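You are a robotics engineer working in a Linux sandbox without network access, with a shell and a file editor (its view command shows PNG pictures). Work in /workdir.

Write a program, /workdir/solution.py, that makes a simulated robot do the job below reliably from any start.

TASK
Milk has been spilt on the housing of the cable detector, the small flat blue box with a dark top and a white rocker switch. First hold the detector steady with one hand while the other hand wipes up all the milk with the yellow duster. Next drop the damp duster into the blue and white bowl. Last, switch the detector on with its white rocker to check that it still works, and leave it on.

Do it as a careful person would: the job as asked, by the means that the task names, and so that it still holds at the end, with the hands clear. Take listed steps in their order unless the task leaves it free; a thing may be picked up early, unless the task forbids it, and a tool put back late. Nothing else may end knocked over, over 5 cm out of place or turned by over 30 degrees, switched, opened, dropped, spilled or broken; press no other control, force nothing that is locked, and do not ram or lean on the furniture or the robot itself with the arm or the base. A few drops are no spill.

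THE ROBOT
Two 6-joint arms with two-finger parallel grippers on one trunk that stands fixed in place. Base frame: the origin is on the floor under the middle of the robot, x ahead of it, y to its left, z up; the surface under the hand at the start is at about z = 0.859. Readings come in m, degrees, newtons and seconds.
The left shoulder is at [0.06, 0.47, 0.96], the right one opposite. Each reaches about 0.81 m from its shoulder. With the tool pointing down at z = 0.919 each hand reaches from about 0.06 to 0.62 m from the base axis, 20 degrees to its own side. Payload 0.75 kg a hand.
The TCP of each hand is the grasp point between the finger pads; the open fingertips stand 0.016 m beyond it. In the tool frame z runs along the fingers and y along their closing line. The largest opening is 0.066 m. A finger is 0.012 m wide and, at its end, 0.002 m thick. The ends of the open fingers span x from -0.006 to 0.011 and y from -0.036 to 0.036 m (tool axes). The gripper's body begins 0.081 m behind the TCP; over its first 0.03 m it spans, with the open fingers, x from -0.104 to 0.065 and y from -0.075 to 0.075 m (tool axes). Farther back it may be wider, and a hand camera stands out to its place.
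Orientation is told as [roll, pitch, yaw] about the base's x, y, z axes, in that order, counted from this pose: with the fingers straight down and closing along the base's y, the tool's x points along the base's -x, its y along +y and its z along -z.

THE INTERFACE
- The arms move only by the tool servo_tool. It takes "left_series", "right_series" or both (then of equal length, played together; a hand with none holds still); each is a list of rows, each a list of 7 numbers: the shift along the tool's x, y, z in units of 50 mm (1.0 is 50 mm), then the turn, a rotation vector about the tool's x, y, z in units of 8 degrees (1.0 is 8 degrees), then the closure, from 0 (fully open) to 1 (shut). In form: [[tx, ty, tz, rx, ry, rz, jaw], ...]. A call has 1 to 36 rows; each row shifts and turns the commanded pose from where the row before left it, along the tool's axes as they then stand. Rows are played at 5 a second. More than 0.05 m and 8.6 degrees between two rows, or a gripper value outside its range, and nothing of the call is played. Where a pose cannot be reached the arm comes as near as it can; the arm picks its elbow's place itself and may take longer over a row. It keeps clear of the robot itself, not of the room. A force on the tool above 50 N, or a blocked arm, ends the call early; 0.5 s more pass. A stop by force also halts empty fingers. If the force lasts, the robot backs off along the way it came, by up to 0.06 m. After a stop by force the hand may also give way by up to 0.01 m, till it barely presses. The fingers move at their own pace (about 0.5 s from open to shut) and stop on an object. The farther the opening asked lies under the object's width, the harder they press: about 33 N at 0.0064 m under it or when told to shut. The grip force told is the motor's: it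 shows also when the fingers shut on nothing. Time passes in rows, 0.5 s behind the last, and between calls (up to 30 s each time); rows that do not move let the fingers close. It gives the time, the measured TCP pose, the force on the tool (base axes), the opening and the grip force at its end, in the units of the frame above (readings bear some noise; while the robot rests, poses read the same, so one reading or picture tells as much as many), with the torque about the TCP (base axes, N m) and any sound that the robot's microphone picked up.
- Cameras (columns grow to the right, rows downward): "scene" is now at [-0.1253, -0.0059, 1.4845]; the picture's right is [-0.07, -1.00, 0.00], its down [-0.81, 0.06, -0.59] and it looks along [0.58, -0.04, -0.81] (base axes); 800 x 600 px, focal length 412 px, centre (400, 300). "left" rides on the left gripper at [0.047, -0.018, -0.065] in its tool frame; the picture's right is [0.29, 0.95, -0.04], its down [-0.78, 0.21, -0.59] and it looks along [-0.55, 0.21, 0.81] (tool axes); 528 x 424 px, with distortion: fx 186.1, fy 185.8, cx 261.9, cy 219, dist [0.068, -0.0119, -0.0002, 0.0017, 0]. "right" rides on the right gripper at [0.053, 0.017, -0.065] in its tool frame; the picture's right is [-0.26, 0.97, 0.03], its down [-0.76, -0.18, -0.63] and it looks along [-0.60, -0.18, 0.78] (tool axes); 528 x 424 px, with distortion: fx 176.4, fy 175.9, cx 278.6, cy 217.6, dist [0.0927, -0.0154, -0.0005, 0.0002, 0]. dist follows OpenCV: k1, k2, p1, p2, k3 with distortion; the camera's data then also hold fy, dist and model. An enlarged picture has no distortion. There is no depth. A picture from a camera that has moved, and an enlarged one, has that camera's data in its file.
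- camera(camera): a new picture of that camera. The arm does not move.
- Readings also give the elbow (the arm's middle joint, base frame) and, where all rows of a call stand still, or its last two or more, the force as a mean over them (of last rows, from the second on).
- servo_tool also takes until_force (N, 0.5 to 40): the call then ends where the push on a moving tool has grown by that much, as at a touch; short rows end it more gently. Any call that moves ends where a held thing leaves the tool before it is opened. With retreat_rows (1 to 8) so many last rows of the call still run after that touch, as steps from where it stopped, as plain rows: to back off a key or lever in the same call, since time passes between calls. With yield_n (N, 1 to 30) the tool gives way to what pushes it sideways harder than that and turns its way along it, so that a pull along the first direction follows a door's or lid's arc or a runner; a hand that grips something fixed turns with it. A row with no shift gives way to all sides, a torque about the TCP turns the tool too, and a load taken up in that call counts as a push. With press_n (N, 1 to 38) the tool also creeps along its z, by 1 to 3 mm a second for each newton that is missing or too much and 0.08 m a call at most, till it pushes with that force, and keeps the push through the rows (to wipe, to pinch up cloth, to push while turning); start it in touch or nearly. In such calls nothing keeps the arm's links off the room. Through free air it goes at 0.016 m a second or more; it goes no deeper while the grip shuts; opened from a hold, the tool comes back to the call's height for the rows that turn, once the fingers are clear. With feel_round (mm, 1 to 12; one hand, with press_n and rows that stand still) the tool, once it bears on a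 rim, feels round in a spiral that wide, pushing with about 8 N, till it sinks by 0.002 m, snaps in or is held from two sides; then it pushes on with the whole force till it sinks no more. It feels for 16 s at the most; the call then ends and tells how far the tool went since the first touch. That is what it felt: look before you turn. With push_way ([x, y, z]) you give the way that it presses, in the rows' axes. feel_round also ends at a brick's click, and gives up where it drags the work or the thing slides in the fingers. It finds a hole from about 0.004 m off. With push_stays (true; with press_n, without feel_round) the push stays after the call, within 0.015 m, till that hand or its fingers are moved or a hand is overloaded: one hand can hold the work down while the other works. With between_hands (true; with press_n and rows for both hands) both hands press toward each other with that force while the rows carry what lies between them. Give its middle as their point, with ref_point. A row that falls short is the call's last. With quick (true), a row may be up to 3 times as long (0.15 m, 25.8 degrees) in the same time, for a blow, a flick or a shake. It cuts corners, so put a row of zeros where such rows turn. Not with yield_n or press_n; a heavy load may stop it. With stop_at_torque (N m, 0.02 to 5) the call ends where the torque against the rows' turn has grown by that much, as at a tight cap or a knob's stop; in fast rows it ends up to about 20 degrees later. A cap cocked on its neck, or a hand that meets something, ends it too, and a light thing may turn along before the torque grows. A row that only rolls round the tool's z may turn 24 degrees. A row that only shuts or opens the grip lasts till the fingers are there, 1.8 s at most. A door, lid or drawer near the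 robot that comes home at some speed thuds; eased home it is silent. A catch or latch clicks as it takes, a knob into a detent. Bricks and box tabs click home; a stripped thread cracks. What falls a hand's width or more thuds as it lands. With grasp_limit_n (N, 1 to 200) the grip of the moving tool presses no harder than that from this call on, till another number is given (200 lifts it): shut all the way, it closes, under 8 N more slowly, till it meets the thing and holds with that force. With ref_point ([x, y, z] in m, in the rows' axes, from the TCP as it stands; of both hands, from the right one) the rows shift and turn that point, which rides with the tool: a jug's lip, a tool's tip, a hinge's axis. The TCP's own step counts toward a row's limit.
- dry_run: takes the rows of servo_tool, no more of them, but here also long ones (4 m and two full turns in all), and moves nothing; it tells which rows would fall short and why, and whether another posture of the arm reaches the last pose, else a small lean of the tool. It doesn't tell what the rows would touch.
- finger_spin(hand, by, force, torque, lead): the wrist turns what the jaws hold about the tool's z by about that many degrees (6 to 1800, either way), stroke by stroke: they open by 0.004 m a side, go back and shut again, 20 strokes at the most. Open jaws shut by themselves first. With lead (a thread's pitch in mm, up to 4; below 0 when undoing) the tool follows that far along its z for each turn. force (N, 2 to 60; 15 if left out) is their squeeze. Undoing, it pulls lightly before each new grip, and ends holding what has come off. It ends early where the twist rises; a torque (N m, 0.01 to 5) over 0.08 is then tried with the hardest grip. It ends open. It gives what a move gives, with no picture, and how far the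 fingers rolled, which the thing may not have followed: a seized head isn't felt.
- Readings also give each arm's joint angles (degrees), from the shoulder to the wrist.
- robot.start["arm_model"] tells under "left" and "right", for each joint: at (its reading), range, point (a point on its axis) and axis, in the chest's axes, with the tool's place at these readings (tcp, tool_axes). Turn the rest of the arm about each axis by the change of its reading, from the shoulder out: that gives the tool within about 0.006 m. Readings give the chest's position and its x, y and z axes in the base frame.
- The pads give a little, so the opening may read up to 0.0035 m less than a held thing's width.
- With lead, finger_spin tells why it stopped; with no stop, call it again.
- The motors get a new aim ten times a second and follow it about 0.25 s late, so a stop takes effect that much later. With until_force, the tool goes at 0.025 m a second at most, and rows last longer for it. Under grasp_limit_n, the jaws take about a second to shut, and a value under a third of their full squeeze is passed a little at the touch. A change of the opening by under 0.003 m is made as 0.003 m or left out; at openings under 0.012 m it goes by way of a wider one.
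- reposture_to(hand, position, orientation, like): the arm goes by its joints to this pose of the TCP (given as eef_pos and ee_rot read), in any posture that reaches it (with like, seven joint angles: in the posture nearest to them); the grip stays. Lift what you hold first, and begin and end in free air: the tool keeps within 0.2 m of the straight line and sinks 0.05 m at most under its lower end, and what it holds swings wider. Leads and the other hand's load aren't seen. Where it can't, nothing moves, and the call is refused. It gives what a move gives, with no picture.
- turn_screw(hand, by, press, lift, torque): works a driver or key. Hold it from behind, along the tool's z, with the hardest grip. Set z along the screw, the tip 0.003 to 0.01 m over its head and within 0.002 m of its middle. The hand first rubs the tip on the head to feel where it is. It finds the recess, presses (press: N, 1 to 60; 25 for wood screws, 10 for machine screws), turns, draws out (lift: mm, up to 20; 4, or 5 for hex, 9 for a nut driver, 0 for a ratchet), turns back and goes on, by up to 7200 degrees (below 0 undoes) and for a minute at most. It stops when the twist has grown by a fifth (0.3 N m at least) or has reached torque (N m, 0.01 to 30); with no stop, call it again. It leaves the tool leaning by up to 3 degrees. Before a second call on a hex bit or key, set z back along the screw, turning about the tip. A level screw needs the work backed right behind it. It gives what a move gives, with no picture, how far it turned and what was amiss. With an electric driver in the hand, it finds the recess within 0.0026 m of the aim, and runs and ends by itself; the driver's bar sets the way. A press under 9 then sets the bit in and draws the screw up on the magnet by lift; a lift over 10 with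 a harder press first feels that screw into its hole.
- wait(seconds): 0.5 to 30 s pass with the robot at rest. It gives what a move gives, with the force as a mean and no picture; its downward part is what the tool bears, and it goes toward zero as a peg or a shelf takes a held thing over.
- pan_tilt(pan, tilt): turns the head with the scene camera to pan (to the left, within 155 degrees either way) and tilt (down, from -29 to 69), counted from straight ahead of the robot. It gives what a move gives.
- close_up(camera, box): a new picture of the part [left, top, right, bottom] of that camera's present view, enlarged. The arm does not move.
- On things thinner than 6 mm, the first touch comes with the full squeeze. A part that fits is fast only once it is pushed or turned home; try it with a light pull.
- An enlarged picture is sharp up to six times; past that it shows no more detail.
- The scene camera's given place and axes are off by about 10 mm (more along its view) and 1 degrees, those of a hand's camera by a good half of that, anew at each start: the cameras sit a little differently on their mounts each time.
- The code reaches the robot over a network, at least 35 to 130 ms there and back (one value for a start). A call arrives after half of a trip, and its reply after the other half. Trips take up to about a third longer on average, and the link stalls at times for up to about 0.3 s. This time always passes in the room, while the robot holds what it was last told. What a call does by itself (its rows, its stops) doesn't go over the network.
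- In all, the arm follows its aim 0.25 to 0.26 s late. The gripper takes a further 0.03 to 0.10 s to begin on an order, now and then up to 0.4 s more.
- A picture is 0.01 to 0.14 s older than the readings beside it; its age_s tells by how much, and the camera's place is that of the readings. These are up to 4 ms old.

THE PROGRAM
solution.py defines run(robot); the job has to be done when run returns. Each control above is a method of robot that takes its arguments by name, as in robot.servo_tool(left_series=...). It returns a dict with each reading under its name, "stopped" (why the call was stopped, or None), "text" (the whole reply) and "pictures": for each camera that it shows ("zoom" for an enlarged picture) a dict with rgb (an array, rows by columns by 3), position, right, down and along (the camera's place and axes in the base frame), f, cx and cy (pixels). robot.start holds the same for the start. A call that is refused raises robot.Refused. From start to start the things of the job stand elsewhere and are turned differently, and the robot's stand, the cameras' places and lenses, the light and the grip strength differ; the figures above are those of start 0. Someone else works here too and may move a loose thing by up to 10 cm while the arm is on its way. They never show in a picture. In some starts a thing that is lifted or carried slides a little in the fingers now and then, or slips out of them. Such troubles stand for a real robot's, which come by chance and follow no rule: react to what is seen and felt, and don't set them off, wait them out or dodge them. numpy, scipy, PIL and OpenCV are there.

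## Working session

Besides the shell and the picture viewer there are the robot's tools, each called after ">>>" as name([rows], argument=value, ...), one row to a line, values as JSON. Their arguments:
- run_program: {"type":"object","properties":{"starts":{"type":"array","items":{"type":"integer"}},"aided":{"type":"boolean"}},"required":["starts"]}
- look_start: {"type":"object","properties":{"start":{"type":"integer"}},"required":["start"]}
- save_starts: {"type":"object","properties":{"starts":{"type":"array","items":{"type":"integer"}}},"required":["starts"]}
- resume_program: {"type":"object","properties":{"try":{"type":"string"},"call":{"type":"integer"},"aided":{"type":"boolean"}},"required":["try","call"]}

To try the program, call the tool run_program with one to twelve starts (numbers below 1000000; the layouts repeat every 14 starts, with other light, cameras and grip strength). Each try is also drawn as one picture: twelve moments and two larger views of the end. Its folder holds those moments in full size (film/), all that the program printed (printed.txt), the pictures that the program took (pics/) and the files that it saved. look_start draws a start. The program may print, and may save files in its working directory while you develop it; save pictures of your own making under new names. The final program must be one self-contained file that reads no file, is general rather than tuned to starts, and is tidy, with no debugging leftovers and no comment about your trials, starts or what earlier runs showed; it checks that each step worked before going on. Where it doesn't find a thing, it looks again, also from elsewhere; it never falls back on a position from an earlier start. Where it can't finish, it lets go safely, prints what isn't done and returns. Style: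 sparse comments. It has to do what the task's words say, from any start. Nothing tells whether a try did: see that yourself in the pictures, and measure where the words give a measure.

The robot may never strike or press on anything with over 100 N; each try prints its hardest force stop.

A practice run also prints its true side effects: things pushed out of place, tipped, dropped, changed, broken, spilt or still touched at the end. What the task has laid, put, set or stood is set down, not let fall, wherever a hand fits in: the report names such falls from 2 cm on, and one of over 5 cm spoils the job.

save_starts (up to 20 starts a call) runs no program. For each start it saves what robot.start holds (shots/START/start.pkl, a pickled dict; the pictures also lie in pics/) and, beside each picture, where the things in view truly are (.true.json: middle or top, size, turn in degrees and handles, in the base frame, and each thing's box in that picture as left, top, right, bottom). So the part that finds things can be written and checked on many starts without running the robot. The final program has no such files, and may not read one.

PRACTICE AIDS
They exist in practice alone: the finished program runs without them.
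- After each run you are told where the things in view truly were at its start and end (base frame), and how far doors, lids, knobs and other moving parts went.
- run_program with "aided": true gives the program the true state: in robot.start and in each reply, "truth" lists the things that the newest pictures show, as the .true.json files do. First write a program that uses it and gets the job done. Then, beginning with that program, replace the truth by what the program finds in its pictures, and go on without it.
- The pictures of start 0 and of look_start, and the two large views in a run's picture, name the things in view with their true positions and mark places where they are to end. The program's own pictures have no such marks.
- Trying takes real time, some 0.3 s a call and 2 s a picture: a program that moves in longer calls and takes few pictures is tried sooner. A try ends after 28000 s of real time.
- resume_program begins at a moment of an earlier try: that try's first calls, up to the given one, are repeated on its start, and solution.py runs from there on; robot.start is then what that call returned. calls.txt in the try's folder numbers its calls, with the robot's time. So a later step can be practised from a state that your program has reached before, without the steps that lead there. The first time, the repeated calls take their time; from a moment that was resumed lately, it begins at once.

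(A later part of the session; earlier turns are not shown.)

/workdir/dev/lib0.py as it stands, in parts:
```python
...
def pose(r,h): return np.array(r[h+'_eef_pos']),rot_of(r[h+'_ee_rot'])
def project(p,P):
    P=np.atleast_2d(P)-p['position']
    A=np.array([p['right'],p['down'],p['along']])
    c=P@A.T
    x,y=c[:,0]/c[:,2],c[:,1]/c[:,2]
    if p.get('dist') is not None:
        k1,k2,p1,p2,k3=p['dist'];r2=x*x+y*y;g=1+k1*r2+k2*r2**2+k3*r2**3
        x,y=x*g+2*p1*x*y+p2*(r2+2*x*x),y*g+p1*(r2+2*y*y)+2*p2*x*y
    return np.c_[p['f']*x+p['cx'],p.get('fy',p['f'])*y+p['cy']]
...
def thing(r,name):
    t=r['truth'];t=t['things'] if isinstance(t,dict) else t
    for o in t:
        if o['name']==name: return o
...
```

```bash
cd /workdir && mkdir -p src && cat > src/a_vision.py <<'E'
"""Wipe the milk off the cable detector, drop the duster into the bowl, switch the detector on.

Things are placed in the frame of the scene camera. Each hand ties itself to that frame
by looking at them with its own camera, and finds heights by pressing.
"""
import copy
import itertools
from dataclasses import dataclass, replace

import cv2
import numpy as np
from scipy import ndimage as ndi
from scipy.optimize import least_squares
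from scipy.spatial.transform import Rotation

UP = np.array([0.0, 0.0, 1.0])
FINGERS_DOWN = np.diag([-1.0, 1.0, -1.0])
TIP = 0.016
OPENING = 0.066

# Rough sizes, to know the things by
BENCH_Z = 0.859
PLATE_Z = BENCH_Z + 0.0305
RIM_Z = BENCH_Z + 0.067
PLATE_HALF = np.array([0.070, 0.029])
DUSTER_HALF = np.array([0.130, 0.035])
ROCKER_HALF = np.array([0.010, 0.008])


class Failed(Exception):
    pass


class Slipped(Exception):
    pass


def heading(degrees):
    return np.array([np.cos(np.radians(degrees)), np.sin(np.radians(degrees)), 0.0])


def azimuth(v):
    return np.degrees(np.arctan2(v[1], v[0]))


def turn(vector):
    return Rotation.from_rotvec(vector, degrees=True).as_matrix()


def turn_of(matrix):
    return Rotation.from_matrix(matrix).as_rotvec(degrees=True)


def at_height(point, z):
    return np.array([point[0], point[1], z])


def length(v):
    return np.linalg.norm(v, axis=-1)


def ramp(x, zero, one):
    return np.clip((x - zero) / (one - zero), 0, 1).astype(np.float32)


@dataclass
class Patch:
    """A level rectangle."""
    centre: np.ndarray
    yaw: float
    half: np.ndarray

    @property
    def axes(self):
        return np.array([heading(self.yaw), heading(self.yaw + 90)])

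    def point(self, uv):
        return self.centre + np.asarray(uv) @ self.axes

    def local(self, points):
        return (points - self.centre) @ self.axes.T

    def distance(self, points):
        out = np.abs(self.local(points)) - self.half
        return length(np.maximum(out, 0)) + np.minimum(out.max(-1), 0)

    def grown(self, margin):
        return replace(self, half=self.half + margin)

    def corners(self):
        return self.point(np.array([[1, 1], [1, -1], [-1, -1], [-1, 1]]) * self.half)

    def grid(self, step):
        u, v = (np.arange(-n, n + 1) * step for n in np.round(self.half / step))
        return self.point(np.dstack(np.meshgrid(u, v, indexing="ij")))


def square(centre, half):
    return Patch(centre, 0.0, np.array([half, half]))


WORK_AREA = Patch(np.array([0.53, 0.0, BENCH_Z]), 0.0, np.array([0.42, 0.48]))


class View:
    """A picture and the place it was taken from."""

    def __init__(self, picture):
        self.rgb = np.asarray(picture["rgb"])
        self.position = np.array(picture["position"], float)
        u, _, vt = np.linalg.svd([picture["right"], picture["down"], picture["along"]])
        self.axes = u @ vt
        self.focal = np.array([picture["f"], picture.get("fy") or picture["f"]])
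        self.middle = np.array([picture["cx"], picture["cy"]])
        self.dist = np.zeros(5) if picture.get("dist") is None else picture["dist"]

    def moved(self, pivot, shift, rotation):
        view = copy.copy(self)
        view.position = pivot + rotation @ (self.position - pivot) + shift
        view.axes = self.axes @ rotation.T
        return view

    def project(self, points):
        c = (points - self.position) @ self.axes.T
        depth = np.maximum(c[..., 2], 0.42 * length(c))
        x, y = c[..., 0] / depth, c[..., 1] / depth
        k1, k2, p1, p2, k3 = self.dist
        r = x * x + y * y
        gain = 1 + r * (k1 + r * (k2 + r * k3))
        bent = [x * gain + 2 * p1 * x * y + p2 * (r + 2 * x * x),
                y * gain + 2 * p2 * x * y + p1 * (r + 2 * y * y)]
        return np.stack(bent, -1) * self.focal + self.middle

    def colours(self, grid, blur=0.8):
        """Log colours at a grid of points; black where the picture ends."""
        uv = (self.project(grid) - 0.5).astype(np.float32)
        smooth = cv2.GaussianBlur(self.rgb.astype(np.float32), (0, 0), blur)
        return np.log(cv2.remap(smooth, uv[..., 0], uv[..., 1], cv2.INTER_LINEAR) + 4)

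    def onto(self, points, z):
        """Slides points along their lines of sight to a height."""
        ray = points - self.position
        return self.position + ray * (z - self.position[2]) / ray[..., 2:]

    def box(self, patch):
        size = np.array(self.rgb.shape[1::-1])
        uv = np.clip(self.project(patch.corners()), 0, size)
        half = size * np.clip((np.ptp(uv, axis=0) / size).max(), 1 / 6, 1) / 2
        middle = np.clip((uv.min(0) + uv.max(0)) / 2, half, size - half)
        return [int(round(v)) for v in (*(middle - half), *(middle + half))]


def blueness(colours):
    return colours[..., 2] - colours[..., 0]


def yellowness(colours):
    return 0.2 * colours[..., 0] + 0.8 * colours[..., 1] - colours[..., 2]


def bench_colour(colours):
    flat = colours.reshape(-1, 3)
    warm = flat[(blueness(flat) < -0.12) & (flat.max(1) > 4.0)]
    return np.median(warm if len(warm) > 50 else flat, axis=0)


def mean_over(image, mask):
    return cv2.filter2D(image, -1, (mask / mask.sum()).astype(np.float32),
                        borderType=cv2.BORDER_CONSTANT)


def largest(mask):
    labels, count = ndi.label(mask)
    return labels == 1 + np.argmax(np.bincount(labels.ravel())[1:]) if count else mask


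def best_match(grid, options, score_map):
    """The score, place and option at which a score map is highest."""
    best = (-np.inf, None, None)
    for option in options:
        score = score_map(option)
        cell = np.unravel_index(score.argmax(), score.shape)
        if score[cell] > best[0]:
            best = (score[cell], grid[cell], option)
    return best


def stencil(half, yaw, step):
    """Distances from a turned rectangle, on a grid around it."""
    shape = Patch(np.zeros(3), yaw, half)
    return shape.distance(square(shape.centre, length(half) + 0.025).grid(step))


def spot_plate(view, area, yaws, half=PLATE_HALF):
    """Roughly finds the detector's top: a dark rectangle in a blue border."""
    step = 0.002
    grid = replace(area, centre=at_height(area.centre, PLATE_Z)).grid(step)
    colours = view.colours(grid)
    light = colours.max(2) - bench_colour(colours).max()
    dark = ramp(light, -0.15, -0.4) * ramp(np.abs(blueness(colours)), 0.42, 0.25)
    dark *= colours.max(2) > 2
    blue = ramp(blueness(colours), 0.15, 0.4)

    def score_map(yaw):
        d = stencil(half, yaw, step)
        border = (d > 0.002) & (d < 0.012)
        return (mean_over(dark, (d < -0.002) & (d > -0.011)) - mean_over(dark, border)
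                + np.minimum(mean_over(blue, border), 0.25))

    score, centre, yaw = best_match(grid, yaws, score_map)
    return Patch(centre, float(yaw), half), score


def spot_flat_duster(view, area, yaws):
    step = 0.004
    grid = replace(area, centre=at_height(area.centre, BENCH_Z + 0.003)).grid(step)
    colours = view.colours(grid)
    excess = yellowness(colours) - yellowness(bench_colour(colours))
    yellow = 0.7 * ramp(excess, 0.03, 0.16) + 0.3 * ramp(excess, 0.1, 0.5)

    def score_map(yaw):
        d = stencil(DUSTER_HALF, yaw, step)
        return mean_over(yellow, d < 0) - mean_over(yellow, (d > 0.004) & (d < 0.022))

    score, centre, yaw = best_match(grid, yaws, score_map)
    return Patch(centre, float(yaw), DUSTER_HALF), score


def off_plate(view, plate):
    dark = np.percentile(view.colours(plate.grown(-0.005).grid(0.002)), 40, axis=(0, 1))
    return lambda colours: ramp((colours - dark).max(-1), 0.1, 0.5)


def off_duster(view, duster):
    cloth = np.median(yellowness(view.colours(duster.grown(-0.01).grid(0.004))))
    bench = yellowness(bench_colour(view.colours(duster.grown(0.1).grid(0.004))))
    gap = max(cloth - bench, 0.05)
    return lambda colours: ramp(yellowness(colours), cloth - 0.2 * gap, cloth - 0.9 * gap)


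def edge_points(view, patch, outside, reach):
    """Points on the outline of a patch, each with the axis and sign of its side."""
    step = reach / 40
    across = np.arange(-52, 53) * step
    kernel = np.r_[np.full(12, -1 / 12), 0, np.full(6, 1 / 6), np.zeros(6)]
    points, sides = [], []
    for axis, sign in itertools.product((0, 1), (1, -1)):
        along = np.linspace(-1, 1, 36 if axis else 16) * (patch.half[1 - axis] - 0.005)
        u, v = np.meshgrid(sign * (patch.half[axis] + across), along)
        grid = patch.point(np.dstack([v, u] if axis else [u, v]))
        colours = view.colours(grid)
        rise = ndi.correlate1d(outside(colours), kernel, axis=1, mode="nearest")
        seen = (rise.max(1) > 0.5) & (colours.max(2).min(1) > 1.5)
        points.append(grid[np.arange(len(along)), rise.argmax(1)][seen])
        sides += [(axis, sign)] * seen.sum()
    return np.vstack(points), np.array(sides, int).reshape(-1, 2)


def edge_errors(patch, points, sides):
    axis, sign = sides.T
    return sign * patch.local(points)[np.arange(len(axis)), axis] - patch.half[axis]


def outline_holds(errors, sides, tolerance):
    good = np.abs(errors) < tolerance
    return good.sum() >= 42 and min(good[sides[:, 0] == axis].sum() for axis in (0, 1)) >= 8


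def fit_patch(view, guess, contrast, noise):
    """Fits place, turn and size of a rectangle to its outline; None if it doesn't fit."""
    patch, outside = guess, contrast(view, guess)

    def varied(x):
        return Patch(guess.centre + [x[0], x[1], 0], guess.yaw + 1000 * x[2], guess.half + x[3:])

    x = np.zeros(5)
    for reach in (0.012, 0.006 + 3 * noise):
        points, sides = edge_points(view, patch, outside, reach)
        for scale in (5, 1):
            x = least_squares(
                lambda x: np.r_[edge_errors(varied(x), points, sides) / noise, x[3:] / 0.003],
                x, loss="cauchy", f_scale=scale, x_scale=0.001).x
        patch = varied(x)
    fits = outline_holds(edge_errors(patch, points, sides), sides, 2.5 * noise)
    return patch if fits and np.abs(patch.half / guess.half - 1).max() < 0.15 else None


def fit_view(view, patch, seen, contrast, noise, pivot, slack):
    """The shift and turn about pivot that lay a view's outline on a known patch, or None."""
    spin = UP * (patch.yaw - seen.yaw)
    x = np.r_[patch.centre - pivot - turn(spin) @ (seen.centre - pivot), spin]
    prior = np.r_[[0.04] * 3, [slack] * 3]
    outside = contrast(view, seen)
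    for reach in (0.012 + 6 * noise, 0.008 + 3 * noise, 0.005 + 3 * noise):
        placed = view.moved(pivot, x[:3], turn(x[3:]))
        points, sides = edge_points(placed, patch, outside, reach)
        rays = (points - placed.position) @ placed.axes.T

        def errors(x):
            tried = view.moved(pivot, x[:3], turn(x[3:]))
            hits = tried.onto(tried.position + rays @ tried.axes, patch.centre[2])
            return edge_errors(patch, hits, sides)

        for scale in (6, 1):
            x = least_squares(lambda x: np.r_[errors(x) / noise, scale * x / prior], x,
                              loss="cauchy", f_scale=scale, x_scale=prior).x
    fits = outline_holds(errors(x), sides, 2.5 * noise)
    return (x[:3], turn(x[3:])) if fits and length(x[3:]) < 14 else None


def find_plate(view, area):
    guess, score = spot_plate(view, area, range(0, 180, 5))
    return fit_patch(view, guess, off_plate, 0.0005) if score > 0.8 else None


def white_on_plate(view, plate, level):
    grid = plate.grown(-0.003).grid(0.0005)
    light = view.colours(grid, 1.2).mean(2)
    return grid, ndi.binary_opening(light > np.percentile(light, 40) + level, iterations=2)


def find_rocker(view, plate):
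    """The plate, turned so that its first axis points at the rocker, and the rocker's place on it."""
    grid, white = white_on_plate(view, plate, 0.45)
    labels, count = ndi.label(white)
    found = []
    for label in range(1, count + 1):
        blob = grid[labels == label]
        place = plate.local(view.onto(blob.mean(0), PLATE_Z + 0.004))
        if 800 < len(blob) < 3200 and abs(place[0]) > 0.45 * plate.half[0]:
            found.append(place)
    if not found:
        return None
    place = max(found, key=lambda p: abs(p[0]))
    return (plate, place) if place[0] > 0 else (replace(plate, yaw=plate.yaw + 180), -place)


def find_bowl(view, area):
    """The middle of the rim and its radius: a white disc with blue under its near side."""
    step = 0.002
    grid = replace(area, centre=at_height(area.centre, RIM_Z)).grid(step)
    colours = view.colours(grid)
    bench = bench_colour(colours)
    blue = ramp(blueness(colours), 0.15, 0.45)
    white = ramp(colours.min(2) - bench.min(), 0, 0.25)
    white *= ramp(blueness(colours) - blueness(bench), 0.03, 0.15) * (1 - blue)
    offsets = square(np.zeros(3), 0.11).grid(step)

    def score_map(radius):
        d = length(offsets) - radius
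        ring = (d > 0) & (d < 0.012)
        return (0.5 * mean_over(white, d < 0) + 0.5 * mean_over(white, (d < 0) & (d > -0.012))
                - mean_over(white, ring) + mean_over(blue, ring & (offsets[..., 0] < -radius / 2)))

    score, centre, radius = best_match(grid, np.arange(0.058, 0.096, 0.002), score_map)
    return square(centre, radius) if score > 1.0 else None


def finger_corner(brightest, near, way):
    """The pixel where a dark fingertip ends, or None if its background is dark too."""
    origin = np.round(near).astype(int) - 55
    if origin.min() < 0:
        return None
    window = brightest[origin[1]:origin[1] + 111, origin[0]:origin[0] + 111]
    window = cv2.GaussianBlur(window.astype(np.float32), (0, 0), 0.8)
    low, high = np.percentile(window, [3, 70])
    finger = largest(ndi.binary_opening(window < low + 0.4 * (high - low)))
    if high < low + 25 or not finger.any():
        return None
    pixels = np.argwhere(finger)[:, ::-1]
    corner = pixels[pixels @ way > (pixels @ way).max() - 1].mean(0)
    wedge = [(length(pixels - corner) < r).sum() / (np.pi * r * r) for r in (7, 14)]
    if np.abs(corner - 55).max() > 44 or min(wedge) < 0.18 or max(wedge) > 0.45:
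        return None
    return corner + origin + 0.5 + way


E
cat > dev/t1.py <<'E'
import sys,json,pickle,time;sys.path.insert(0,'src');sys.path.insert(0,'dev')
from a_vision import *
from lib0 import thing
np.set_printoptions(precision=1,suppress=True,linewidth=200)
S=[]
for s in range(80):
    d=pickle.load(open(f'shots/{s}/start.pkl','rb'));d['truth']=json.load(open(f'shots/{s}/pics/000_scene.true.json'))
    v=View(d['pictures']['scene']);det,du,bo=(thing(d,n) for n in('cable detector','yellow duster','cereal bowl'))
    t=time.time()
    g,sc=spot_plate(v,WORK_AREA,range(0,180,5));e=(g.centre-det['centre'])[:2]*1000
    g2,sc2=spot_flat_duster(v,WORK_AREA,range(0,180,4));e2=(g2.centre-du['centre'])[:2]*1000-e
    f2=fit_patch(v,g2,off_duster,.0012)
    b=find_bowl(v,WORK_AREA);e3=(b.centre-bo['centre'])[:2]*1000-e if b is not None and bo else np.zeros(2)*np.nan
    S.append([sc*100,*e,sc2*100,*e2,*e3,*(f2.half*1000 if f2 else [np.nan]*2),time.time()-t])
    if sc<.9 or abs(e).max()>35 or sc2<.6 or abs(e2).max()>15 or abs(e3).max()>18 or f2 is None: print(s,np.array(S[-1]))
S=np.array(S);print(np.nanmin(S,0),np.nanmax(S,0),np.nanmean(S,0),np.nanstd(S,0),np.isnan(S).sum(0),sep='\n')
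E
python3 dev/t1.py
```

```text
2 [108.3  16.   -6.   93.   -4.   -2.   -1.   -3.    nan   nan   2.6]
4 [114.7   2.   -4.   88.8   3.   -0.    nan   nan   nan   nan   1.8]
5 [106.3  13.   14.   89.4   0.    3.   11.    6.    nan   nan   2.2]
6 [99.7  7.  17.  89.3 -3.   3.   1.   1.   nan  nan  1.8]
7 [113.3  13.    6.   72.   -8.  -10.   10.   -4.    nan   nan   1.8]
12 [115.4  12.   15.   87.1  -6.   -1.    5.   -1.    nan   nan   2.2]
14 [ 99.5 -16.   -3.   81.1   3.    7.  -12.   -8.    nan   nan   3.9]
15 [109.5   9.   12.   90.4  -4.    3.    3.   -4.    nan   nan   4.3]
18 [106.7  -6.  -12.   92.6  -1.   -0.   -2.   -5.    nan   nan   2. ]
19 [112.5 -13.    6.   88.    2.    3.   -1.   -2.    nan   nan   2.2]
20 [111.    3.    1.   95.6  -3.   -1.    1.    1.    nan   nan   2. ]
21 [114.4  -6.   20.   86.1  -1.   -8.    5.   -1.    nan   nan   1.9]
27 [116.1  16.   16.   92.9   3.   -7.    2.    5.    nan   nan   2.1]
30 [107.7  22.    4.   87.6  -6.   -8.    1.   -3.    nan   nan   2.5]
31 [116.9  12.  -15.   87.3  -1.  -12.   28.    3.  136.8  35.    2.2]
32 [107.9   6.    0.   94.4   3.   -4.    nan   nan   nan   nan   2.1]
35 [114.6 -12.   -6.   85.5  -3.   -6.    1.   -1.    nan   nan   2.1]
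36 [108.8  -7.   -3.   76.1  -2.    8.   -8.    0.    nan   nan   2.1]
42 [116.7   4.   -3.   89.   -1.   -1.   -6.    4.    nan   nan   1.9]
45 [117.4   4.    7.   81.9  -5.   -2.   16.    4.    nan   nan   2. ]
47 [113.    5.  -20.   86.8   4.    1.    nan   nan   nan   nan   2.6]
48 [112.3   9.    3.   90.4  -1.   -3.   11.    1.    nan   nan   1.8]
52 [ 94.2  -2.   -1.   77.5  -1.    4.    2.  -16.    nan   nan   1.9]
53 [113.5   2.   10.   77.5   1.   -2.    6.    6.    nan   nan   1.9]
54 [109.8 -10.   -1.   90.6  -4.    3.    1.   -1.    nan   nan   2.2]
56 [110.8  14.    3.   86.3   5.   -3.    2.    8.    nan   nan   2.1]
60 [115.1  22.   -8.   90.6  -1.   -4.    8.    3.    nan   nan   2.1]
61 [117.2  -5.    2.   90.5  -2.   -1.    5.    2.    nan   nan   2.2]
64 [111.4  -7.  -15.   87.6  -6.    8.  -14.  -10.    nan   nan   2.6]
65 [116.2   3.   14.   87.7  -5.   -6.    4.   -3.    nan   nan   1.9]
66 [104.1 -16.   -5.   93.1   5.   -0.    0.   -0.    nan   nan   1.9]
67 [111.5  28.   16.   90.3  -1.   -4.   12.    4.    nan   nan   1.9]
69 [112.8 -12.    2.   87.5  -1.   -5.    0.   -4.    nan   nan   1.9]
70 [ 97.7   0.   12.   85.9  -5.    8.  -14.    0.    nan   nan   1.9]
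71 [109.2  -3.    4.   82.9  -4.   -1.    3.   -2.    nan   nan   1.9]
72 [ 86.    4.   22.   85.7   4.   -2.   -1.    3.  134.2  35.    2.1]
75 [115.3   5.   24.   89.6   0.    1.    7.    6.    nan   nan   3. ]
78 [115.9  -1.   -9.   91.8  -0.   -2.  -24.   -4.  130.   35.    3.9]
[ 86.  -35.  -20.   67.4  -9.  -12.  -24.  -16.  126.7  30.    1.8]
[120.8  28.   24.   95.6   6.    8.   28.    8.  137.4  36.1   4.3]
[111.7   2.7   2.7  85.8  -1.1  -1.2   2.8  -0.4 132.3  34.    2.2]
[ 6.2 11.2 10.5  6.9  3.5  4.3  7.6  4.1  2.2  2.   0.5]
[ 0  0  0  0  0  0  7  7 35 35  0]
```

```bash
cd /workdir && python3 - <<'E'
s=open('src/a_vision.py').read()
s=s.replace("across = np.arange(-52, 53) * step","across = np.arange(-56, 57) * step")
s=s.replace("np.r_[np.full(12, -1 / 12), 0, np.full(6, 1 / 6), np.zeros(6)]","np.r_[np.full(16, -1 / 16), 0, np.full(14, 1 / 14), np.zeros(2)]")
s=s.replace("(rise.max(1) > 0.5)","(rise.max(1) > 0.4)")
open('src/a_vision.py','w').write(s)
E
cat > dev/t2.py <<'E'
import sys,json,pickle,time;sys.path.insert(0,'src');sys.path.insert(0,'dev')
from a_vision import *
from lib0 import thing,pose
np.set_printoptions(precision=1,suppress=True,linewidth=200)
for s in (0,7,5):
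    d=pickle.load(open(f'runs/005_start{s}/cal.pkl','rb'));reg=pickle.load(open(f'dev/reg{s}.pkl','rb'))
    w=View(d['wide']);p0=find_plate(w,WORK_AREA);z=View(d['det']);p=find_plate(z,square(p0.centre,.12));p,rk=find_rocker(z,p)
    du=fit_patch(w,spot_flat_duster(w,WORK_AREA,range(0,180,4))[0],off_duster,.0012)
    print(s,p0.half*1000,p.half*1000,round(p.yaw,1),rk*1000,du.half*1000,du.yaw)
    for i in (0,1,2,3,11,12,14,17,9,10,20,21,22):
        h,r,pic=d['hand'][i];v=View(pic);t,R=pose(r,h)
        if i in(9,10,20,21,22):
            seen,sc=spot_flat_duster(v,square(du.centre,.2),du.yaw+np.arange(-12,13,3));f=fit_view(v,du,seen,off_duster,.0012,t,5)
        else:
            seen,sc=spot_plate(v,square(p.centre,.14),p.yaw+np.arange(-12,13,3),p.half);f=fit_view(v,p,seen,off_plate,.0005,t,5)
        print('  ',i,round(sc,2),(f[0]*1000,turn_of(f[1])) if f else None,'|',reg[i][2][:3]*1000,np.degrees(reg[i][2][3:]))
E
python3 dev/t2.py | sed 's/array//g'
```

```text
0 [69.1 28.7] [69.6 29. ] 314.7 [46.9  1. ] [132.   35.3] 93.27265259837618
   0 1.06 (([13.2, -2.9,  7.3]), ([-0.2,  1.9, -2.4])) | [3.  1.9 1.7] [-0.7  0.6 -2.7]
   1 1.0 (([12.7, -4.3,  7.2]), ([-0.4,  3.5, -2.5])) | [ 2.6 -3.7  0.3] [-0.5  1.  -2.3]
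   2 0.93 (([11.1, -5.5,  5.3]), ([ 0.2,  1.7, -2.6])) | [ 3.1 -4.6  0.1] [-0.   0.1 -2.3]
   3 0.65 (([ 9.6, -1.5,  6.2]), ([-1. , -0.2, -2.2])) | [ 4.2 -3.1  5. ] [ 0.2 -0.1 -2.2]
   11 1.02 (([11.6, -7.5,  5.1]), ([ 1.3, -0. , -0.1])) | [1.9 0.3 0.8] [ 0.5 -1.  -0.5]
   12 0.78 (([ 4.2, -7.9,  8.5]), ([ 1.1, -0.2,  0.2])) | [ 3.5  3.7 -3.1] [ 0.9 -1.1  0.1]
   14 0.99 (([9.1, 2.7, 2.3]), ([ 1.6, -1.1,  0.2])) | [1.2 6.5 4.2] [ 0.7 -0.6  0. ]
   17 1.09 (([ 4. , -0.2, 19.2]), ([-2.2,  1. , -0.9])) | [ 5.7  2.3 -0.4] [ 0.8 -1.2  0.1]
   9 0.6 None | [ 1.3 -5.2  3.7] [-0.2 -0.4 -2.6]
   10 0.86 (([ 7.1, -7.3, -0.3]), ([-1.9, -0.6, -2.7])) | [ 3.4 -5.2 -6.3] [-1.7 -1.6 -3.9]
   20 0.71 (([ 6.5, -1.3,  3.7]), ([-0.9, -3.1, -0.3])) | [  9.1  -7.  -10.8] [ 1.5 -2.7  0.5]
   21 0.88 (([-3.9,  3.7, -5.2]), ([-0.6, -6.7, -0.3])) | [ 0.1  6.7 -1.6] [ 0.3 -0.7 -0.2]
   22 0.9 (([12.2, -2.3, -5.5]), ([ 0.1,  6.7, -0.3])) | [-0.3  1.6 -2.7] [ 0.1  3.5 -0.9]
7 [70.2 29.3] [70.8 29.6] 87.4 [47. -3.] [135.   30.6] 86.91821211461284
   0 0.98 (([15.1,  9.1,  4.2]), ([ 1.1, -2.9,  1.2])) | [ 7.4 -1.1  4.6] [ 2.8 -2.7  2.1]
   1 0.91 (([ 49.4,   5.4, -19.7]), ([ 0.5,  5.9, -1.1])) | [9.2 1.  5.5] [ 2.4 -2.1  0.2]
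   2 0.9 (([ 41.2,   3.2, -15.9]), ([-0. ,  6.5, -1.6])) | [ 7.  -0.8  4.1] [ 2.1 -1.6 -0.3]
   3 0.68 None | [ 3.5 -3.   4.9] [ 1.8 -0.8 -0.8]
   11 0.95 (([1.8, 1.6, 9.3]), ([-0.7,  2.4, -5.5])) | [-4.1 -5.5  9. ] [ 0.5  3.1 -5. ]
   12 0.78 (([-0.6, -7.5,  3.7]), ([ 0.3,  2.3, -7.1])) | [ -5.9 -10.2   3.5] [ 1.1  2.8 -6.1]
   14 1.0 (([ 7.5, -7.7, -2.4]), ([ 1.7,  4.4, -6.8])) | [-1.4 -9.9  1.5] [ 2.1  5.  -6.4]
   17 0.86 (([ 6.7, -2.3,  0.2]), ([ 1.6,  4.4, -6.7])) | [-0.9 -5.8  2.2] [ 2.4  5.1 -6.1]
   9 0.46 None | [  0.8 -11.1  -5.9] [ 2.3 -2.9  0.2]
   10 0.59 None | [ 3.4 -8.9 -5.9] [ 2.2 -3.1  0.4]
   20 0.74 None | [-6.4 -8.9 -1.6] [ 1.8  2.1 -7. ]
   21 0.77 None | [ -7.6 -10.7   2. ] [ 1.7  2.2 -7.2]
   22 0.61 (([-10.6, -21.8, -29.6]), ([ 8. , -0.6, -8.2])) | [-3.5 -2.  13. ] [-0.2  0.4 -6.1]
5 [67.6 28.2] [68.3 28.7] 141.3 [43.7 -1. ] [129.6  35.5] 94.79962393001725
   0 0.98 (([  8.2, -12.8,  27.5]), ([1.5, 3.3, 2.2])) | [ -8.3 -12.4   8.8] [-2.1  1.   1.6]
   1 0.65 (([ 6.1,  9.9, 28.9]), ([-2. ,  4.4,  2.2])) | [-10.3  -5.9  12.8] [-2.4  1.1  2.4]
   2 0.57 (([ 5.1, 14.4, 25.1]), ([-1.6,  3.2,  2.3])) | [-8.1 -3.5  9.7] [-1.5  0.4  3.2]
   3 0.41 (([-2. , 27. , 22.6]), ([-4. ,  0.2,  3. ])) | [-10.1  -0.3  13.5] [ 1.1 -0.6  2.3]
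   11 0.92 (([ -4.5,  18.9, -54.3]), ([ 6. , -8.4,  0.5])) | [-2.9 -7.  -0.5] [-0.  -1.1  2.2]
   12 0.78 (([12.7,  4.2, 11.7]), ([-0.1, -0.8,  2.5])) | [-0.7 -6.4  2. ] [-0.4 -1.3  1.7]
   14 0.99 (([12. ,  9. ,  3.7]), ([-0.5, -1.5,  1.8])) | [-2.4 -8.8  0.3] [-0.9 -1.4  1.8]
   17 1.04 (([ 2.8,  9.7, 17.4]), ([-2.6, -0.5,  1.5])) | [-3.  -4.7 -2.5] [-0.8 -1.9  2. ]
   9 0.49 None | [1.6 3.  3.4] [-3.2 -0.8  0.4]
   10 0.59 (([-2.4, 23.4, 16.4]), ([-5.5, -3.2,  1.3])) | [ -5.6 -13.3  -1.2] [ 2.  -2.8  4.9]
   20 0.49 None | [ 2.3 -2.6 -9.5] [-0.1 -3.3  2.5]
   21 0.76 (([ 6.5, 16.9, 12.3]), ([-2.6, -4.3,  1.3])) | [ 1.6 -9.4  6.8] [-0.5 -0.6  1.6]
   22 0.73 (([21.8, 20.7, 14.7]), ([-2.4,  1.3,  2.2])) | [19.   6.9  7.8] [-1.9  5.1  2.5]
```

```bash
cd /workdir && cat > dev/viz.py <<'E'
import sys;sys.path.insert(0,'src')
from a_vision import *
def draw(v,p,outside,reach,step,m=.02):
    g=p.grown(m);G=g.grid(step);im=np.clip(np.exp(v.colours(G))*1.2,0,255).astype(np.uint8).transpose(1,0,2).copy()
    pts,sd=edge_points(v,p,outside,reach)
    cv2.polylines(im,[np.round((g.local(p.corners())+g.half)/step).astype(np.int32)],True,(0,255,0),1)
    for q in (g.local(pts)+g.half)/step: cv2.circle(im,tuple(np.round(q).astype(int)),1,(255,0,0),-1)
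    return cv2.resize(im,(360,int(360*im.shape[0]/im.shape[1]/20+.5)*20))
E
cat > dev/t3.py <<'E'
import sys,json,pickle,time;sys.path.insert(0,'src');sys.path.insert(0,'dev')
from viz import *
from lib0 import thing,pose
rows=[]
for s in (0,7,5):
    d=pickle.load(open(f'runs/005_start{s}/cal.pkl','rb'))
    w=View(d['wide']);p0=find_plate(w,WORK_AREA);z=View(d['det']);p=find_plate(z,square(p0.centre,.12));p,rk=find_rocker(z,p)
    du=fit_patch(w,spot_flat_duster(w,WORK_AREA,range(0,180,4))[0],off_duster,.0012)
    ims=[]
    for i in (1,11,17):
        h,r,pic=d['hand'][i];v=View(pic);t,R=pose(r,h)
        seen,sc=spot_plate(v,square(p.centre,.14),p.yaw+np.arange(-12,13,3),p.half)
        ims.append(draw(v,seen,off_plate(v,seen),.012,.0005))
    ims.append(draw(w,du,off_duster(w,du),.01,.0008))
    rows.append(np.hstack([cv2.resize(i,(360,190)) for i in ims]))
cv2.imwrite('dev/v.png',np.vstack(rows)[...,::-1])
E
python3 dev/t3.py
```

```text
(no output)
```

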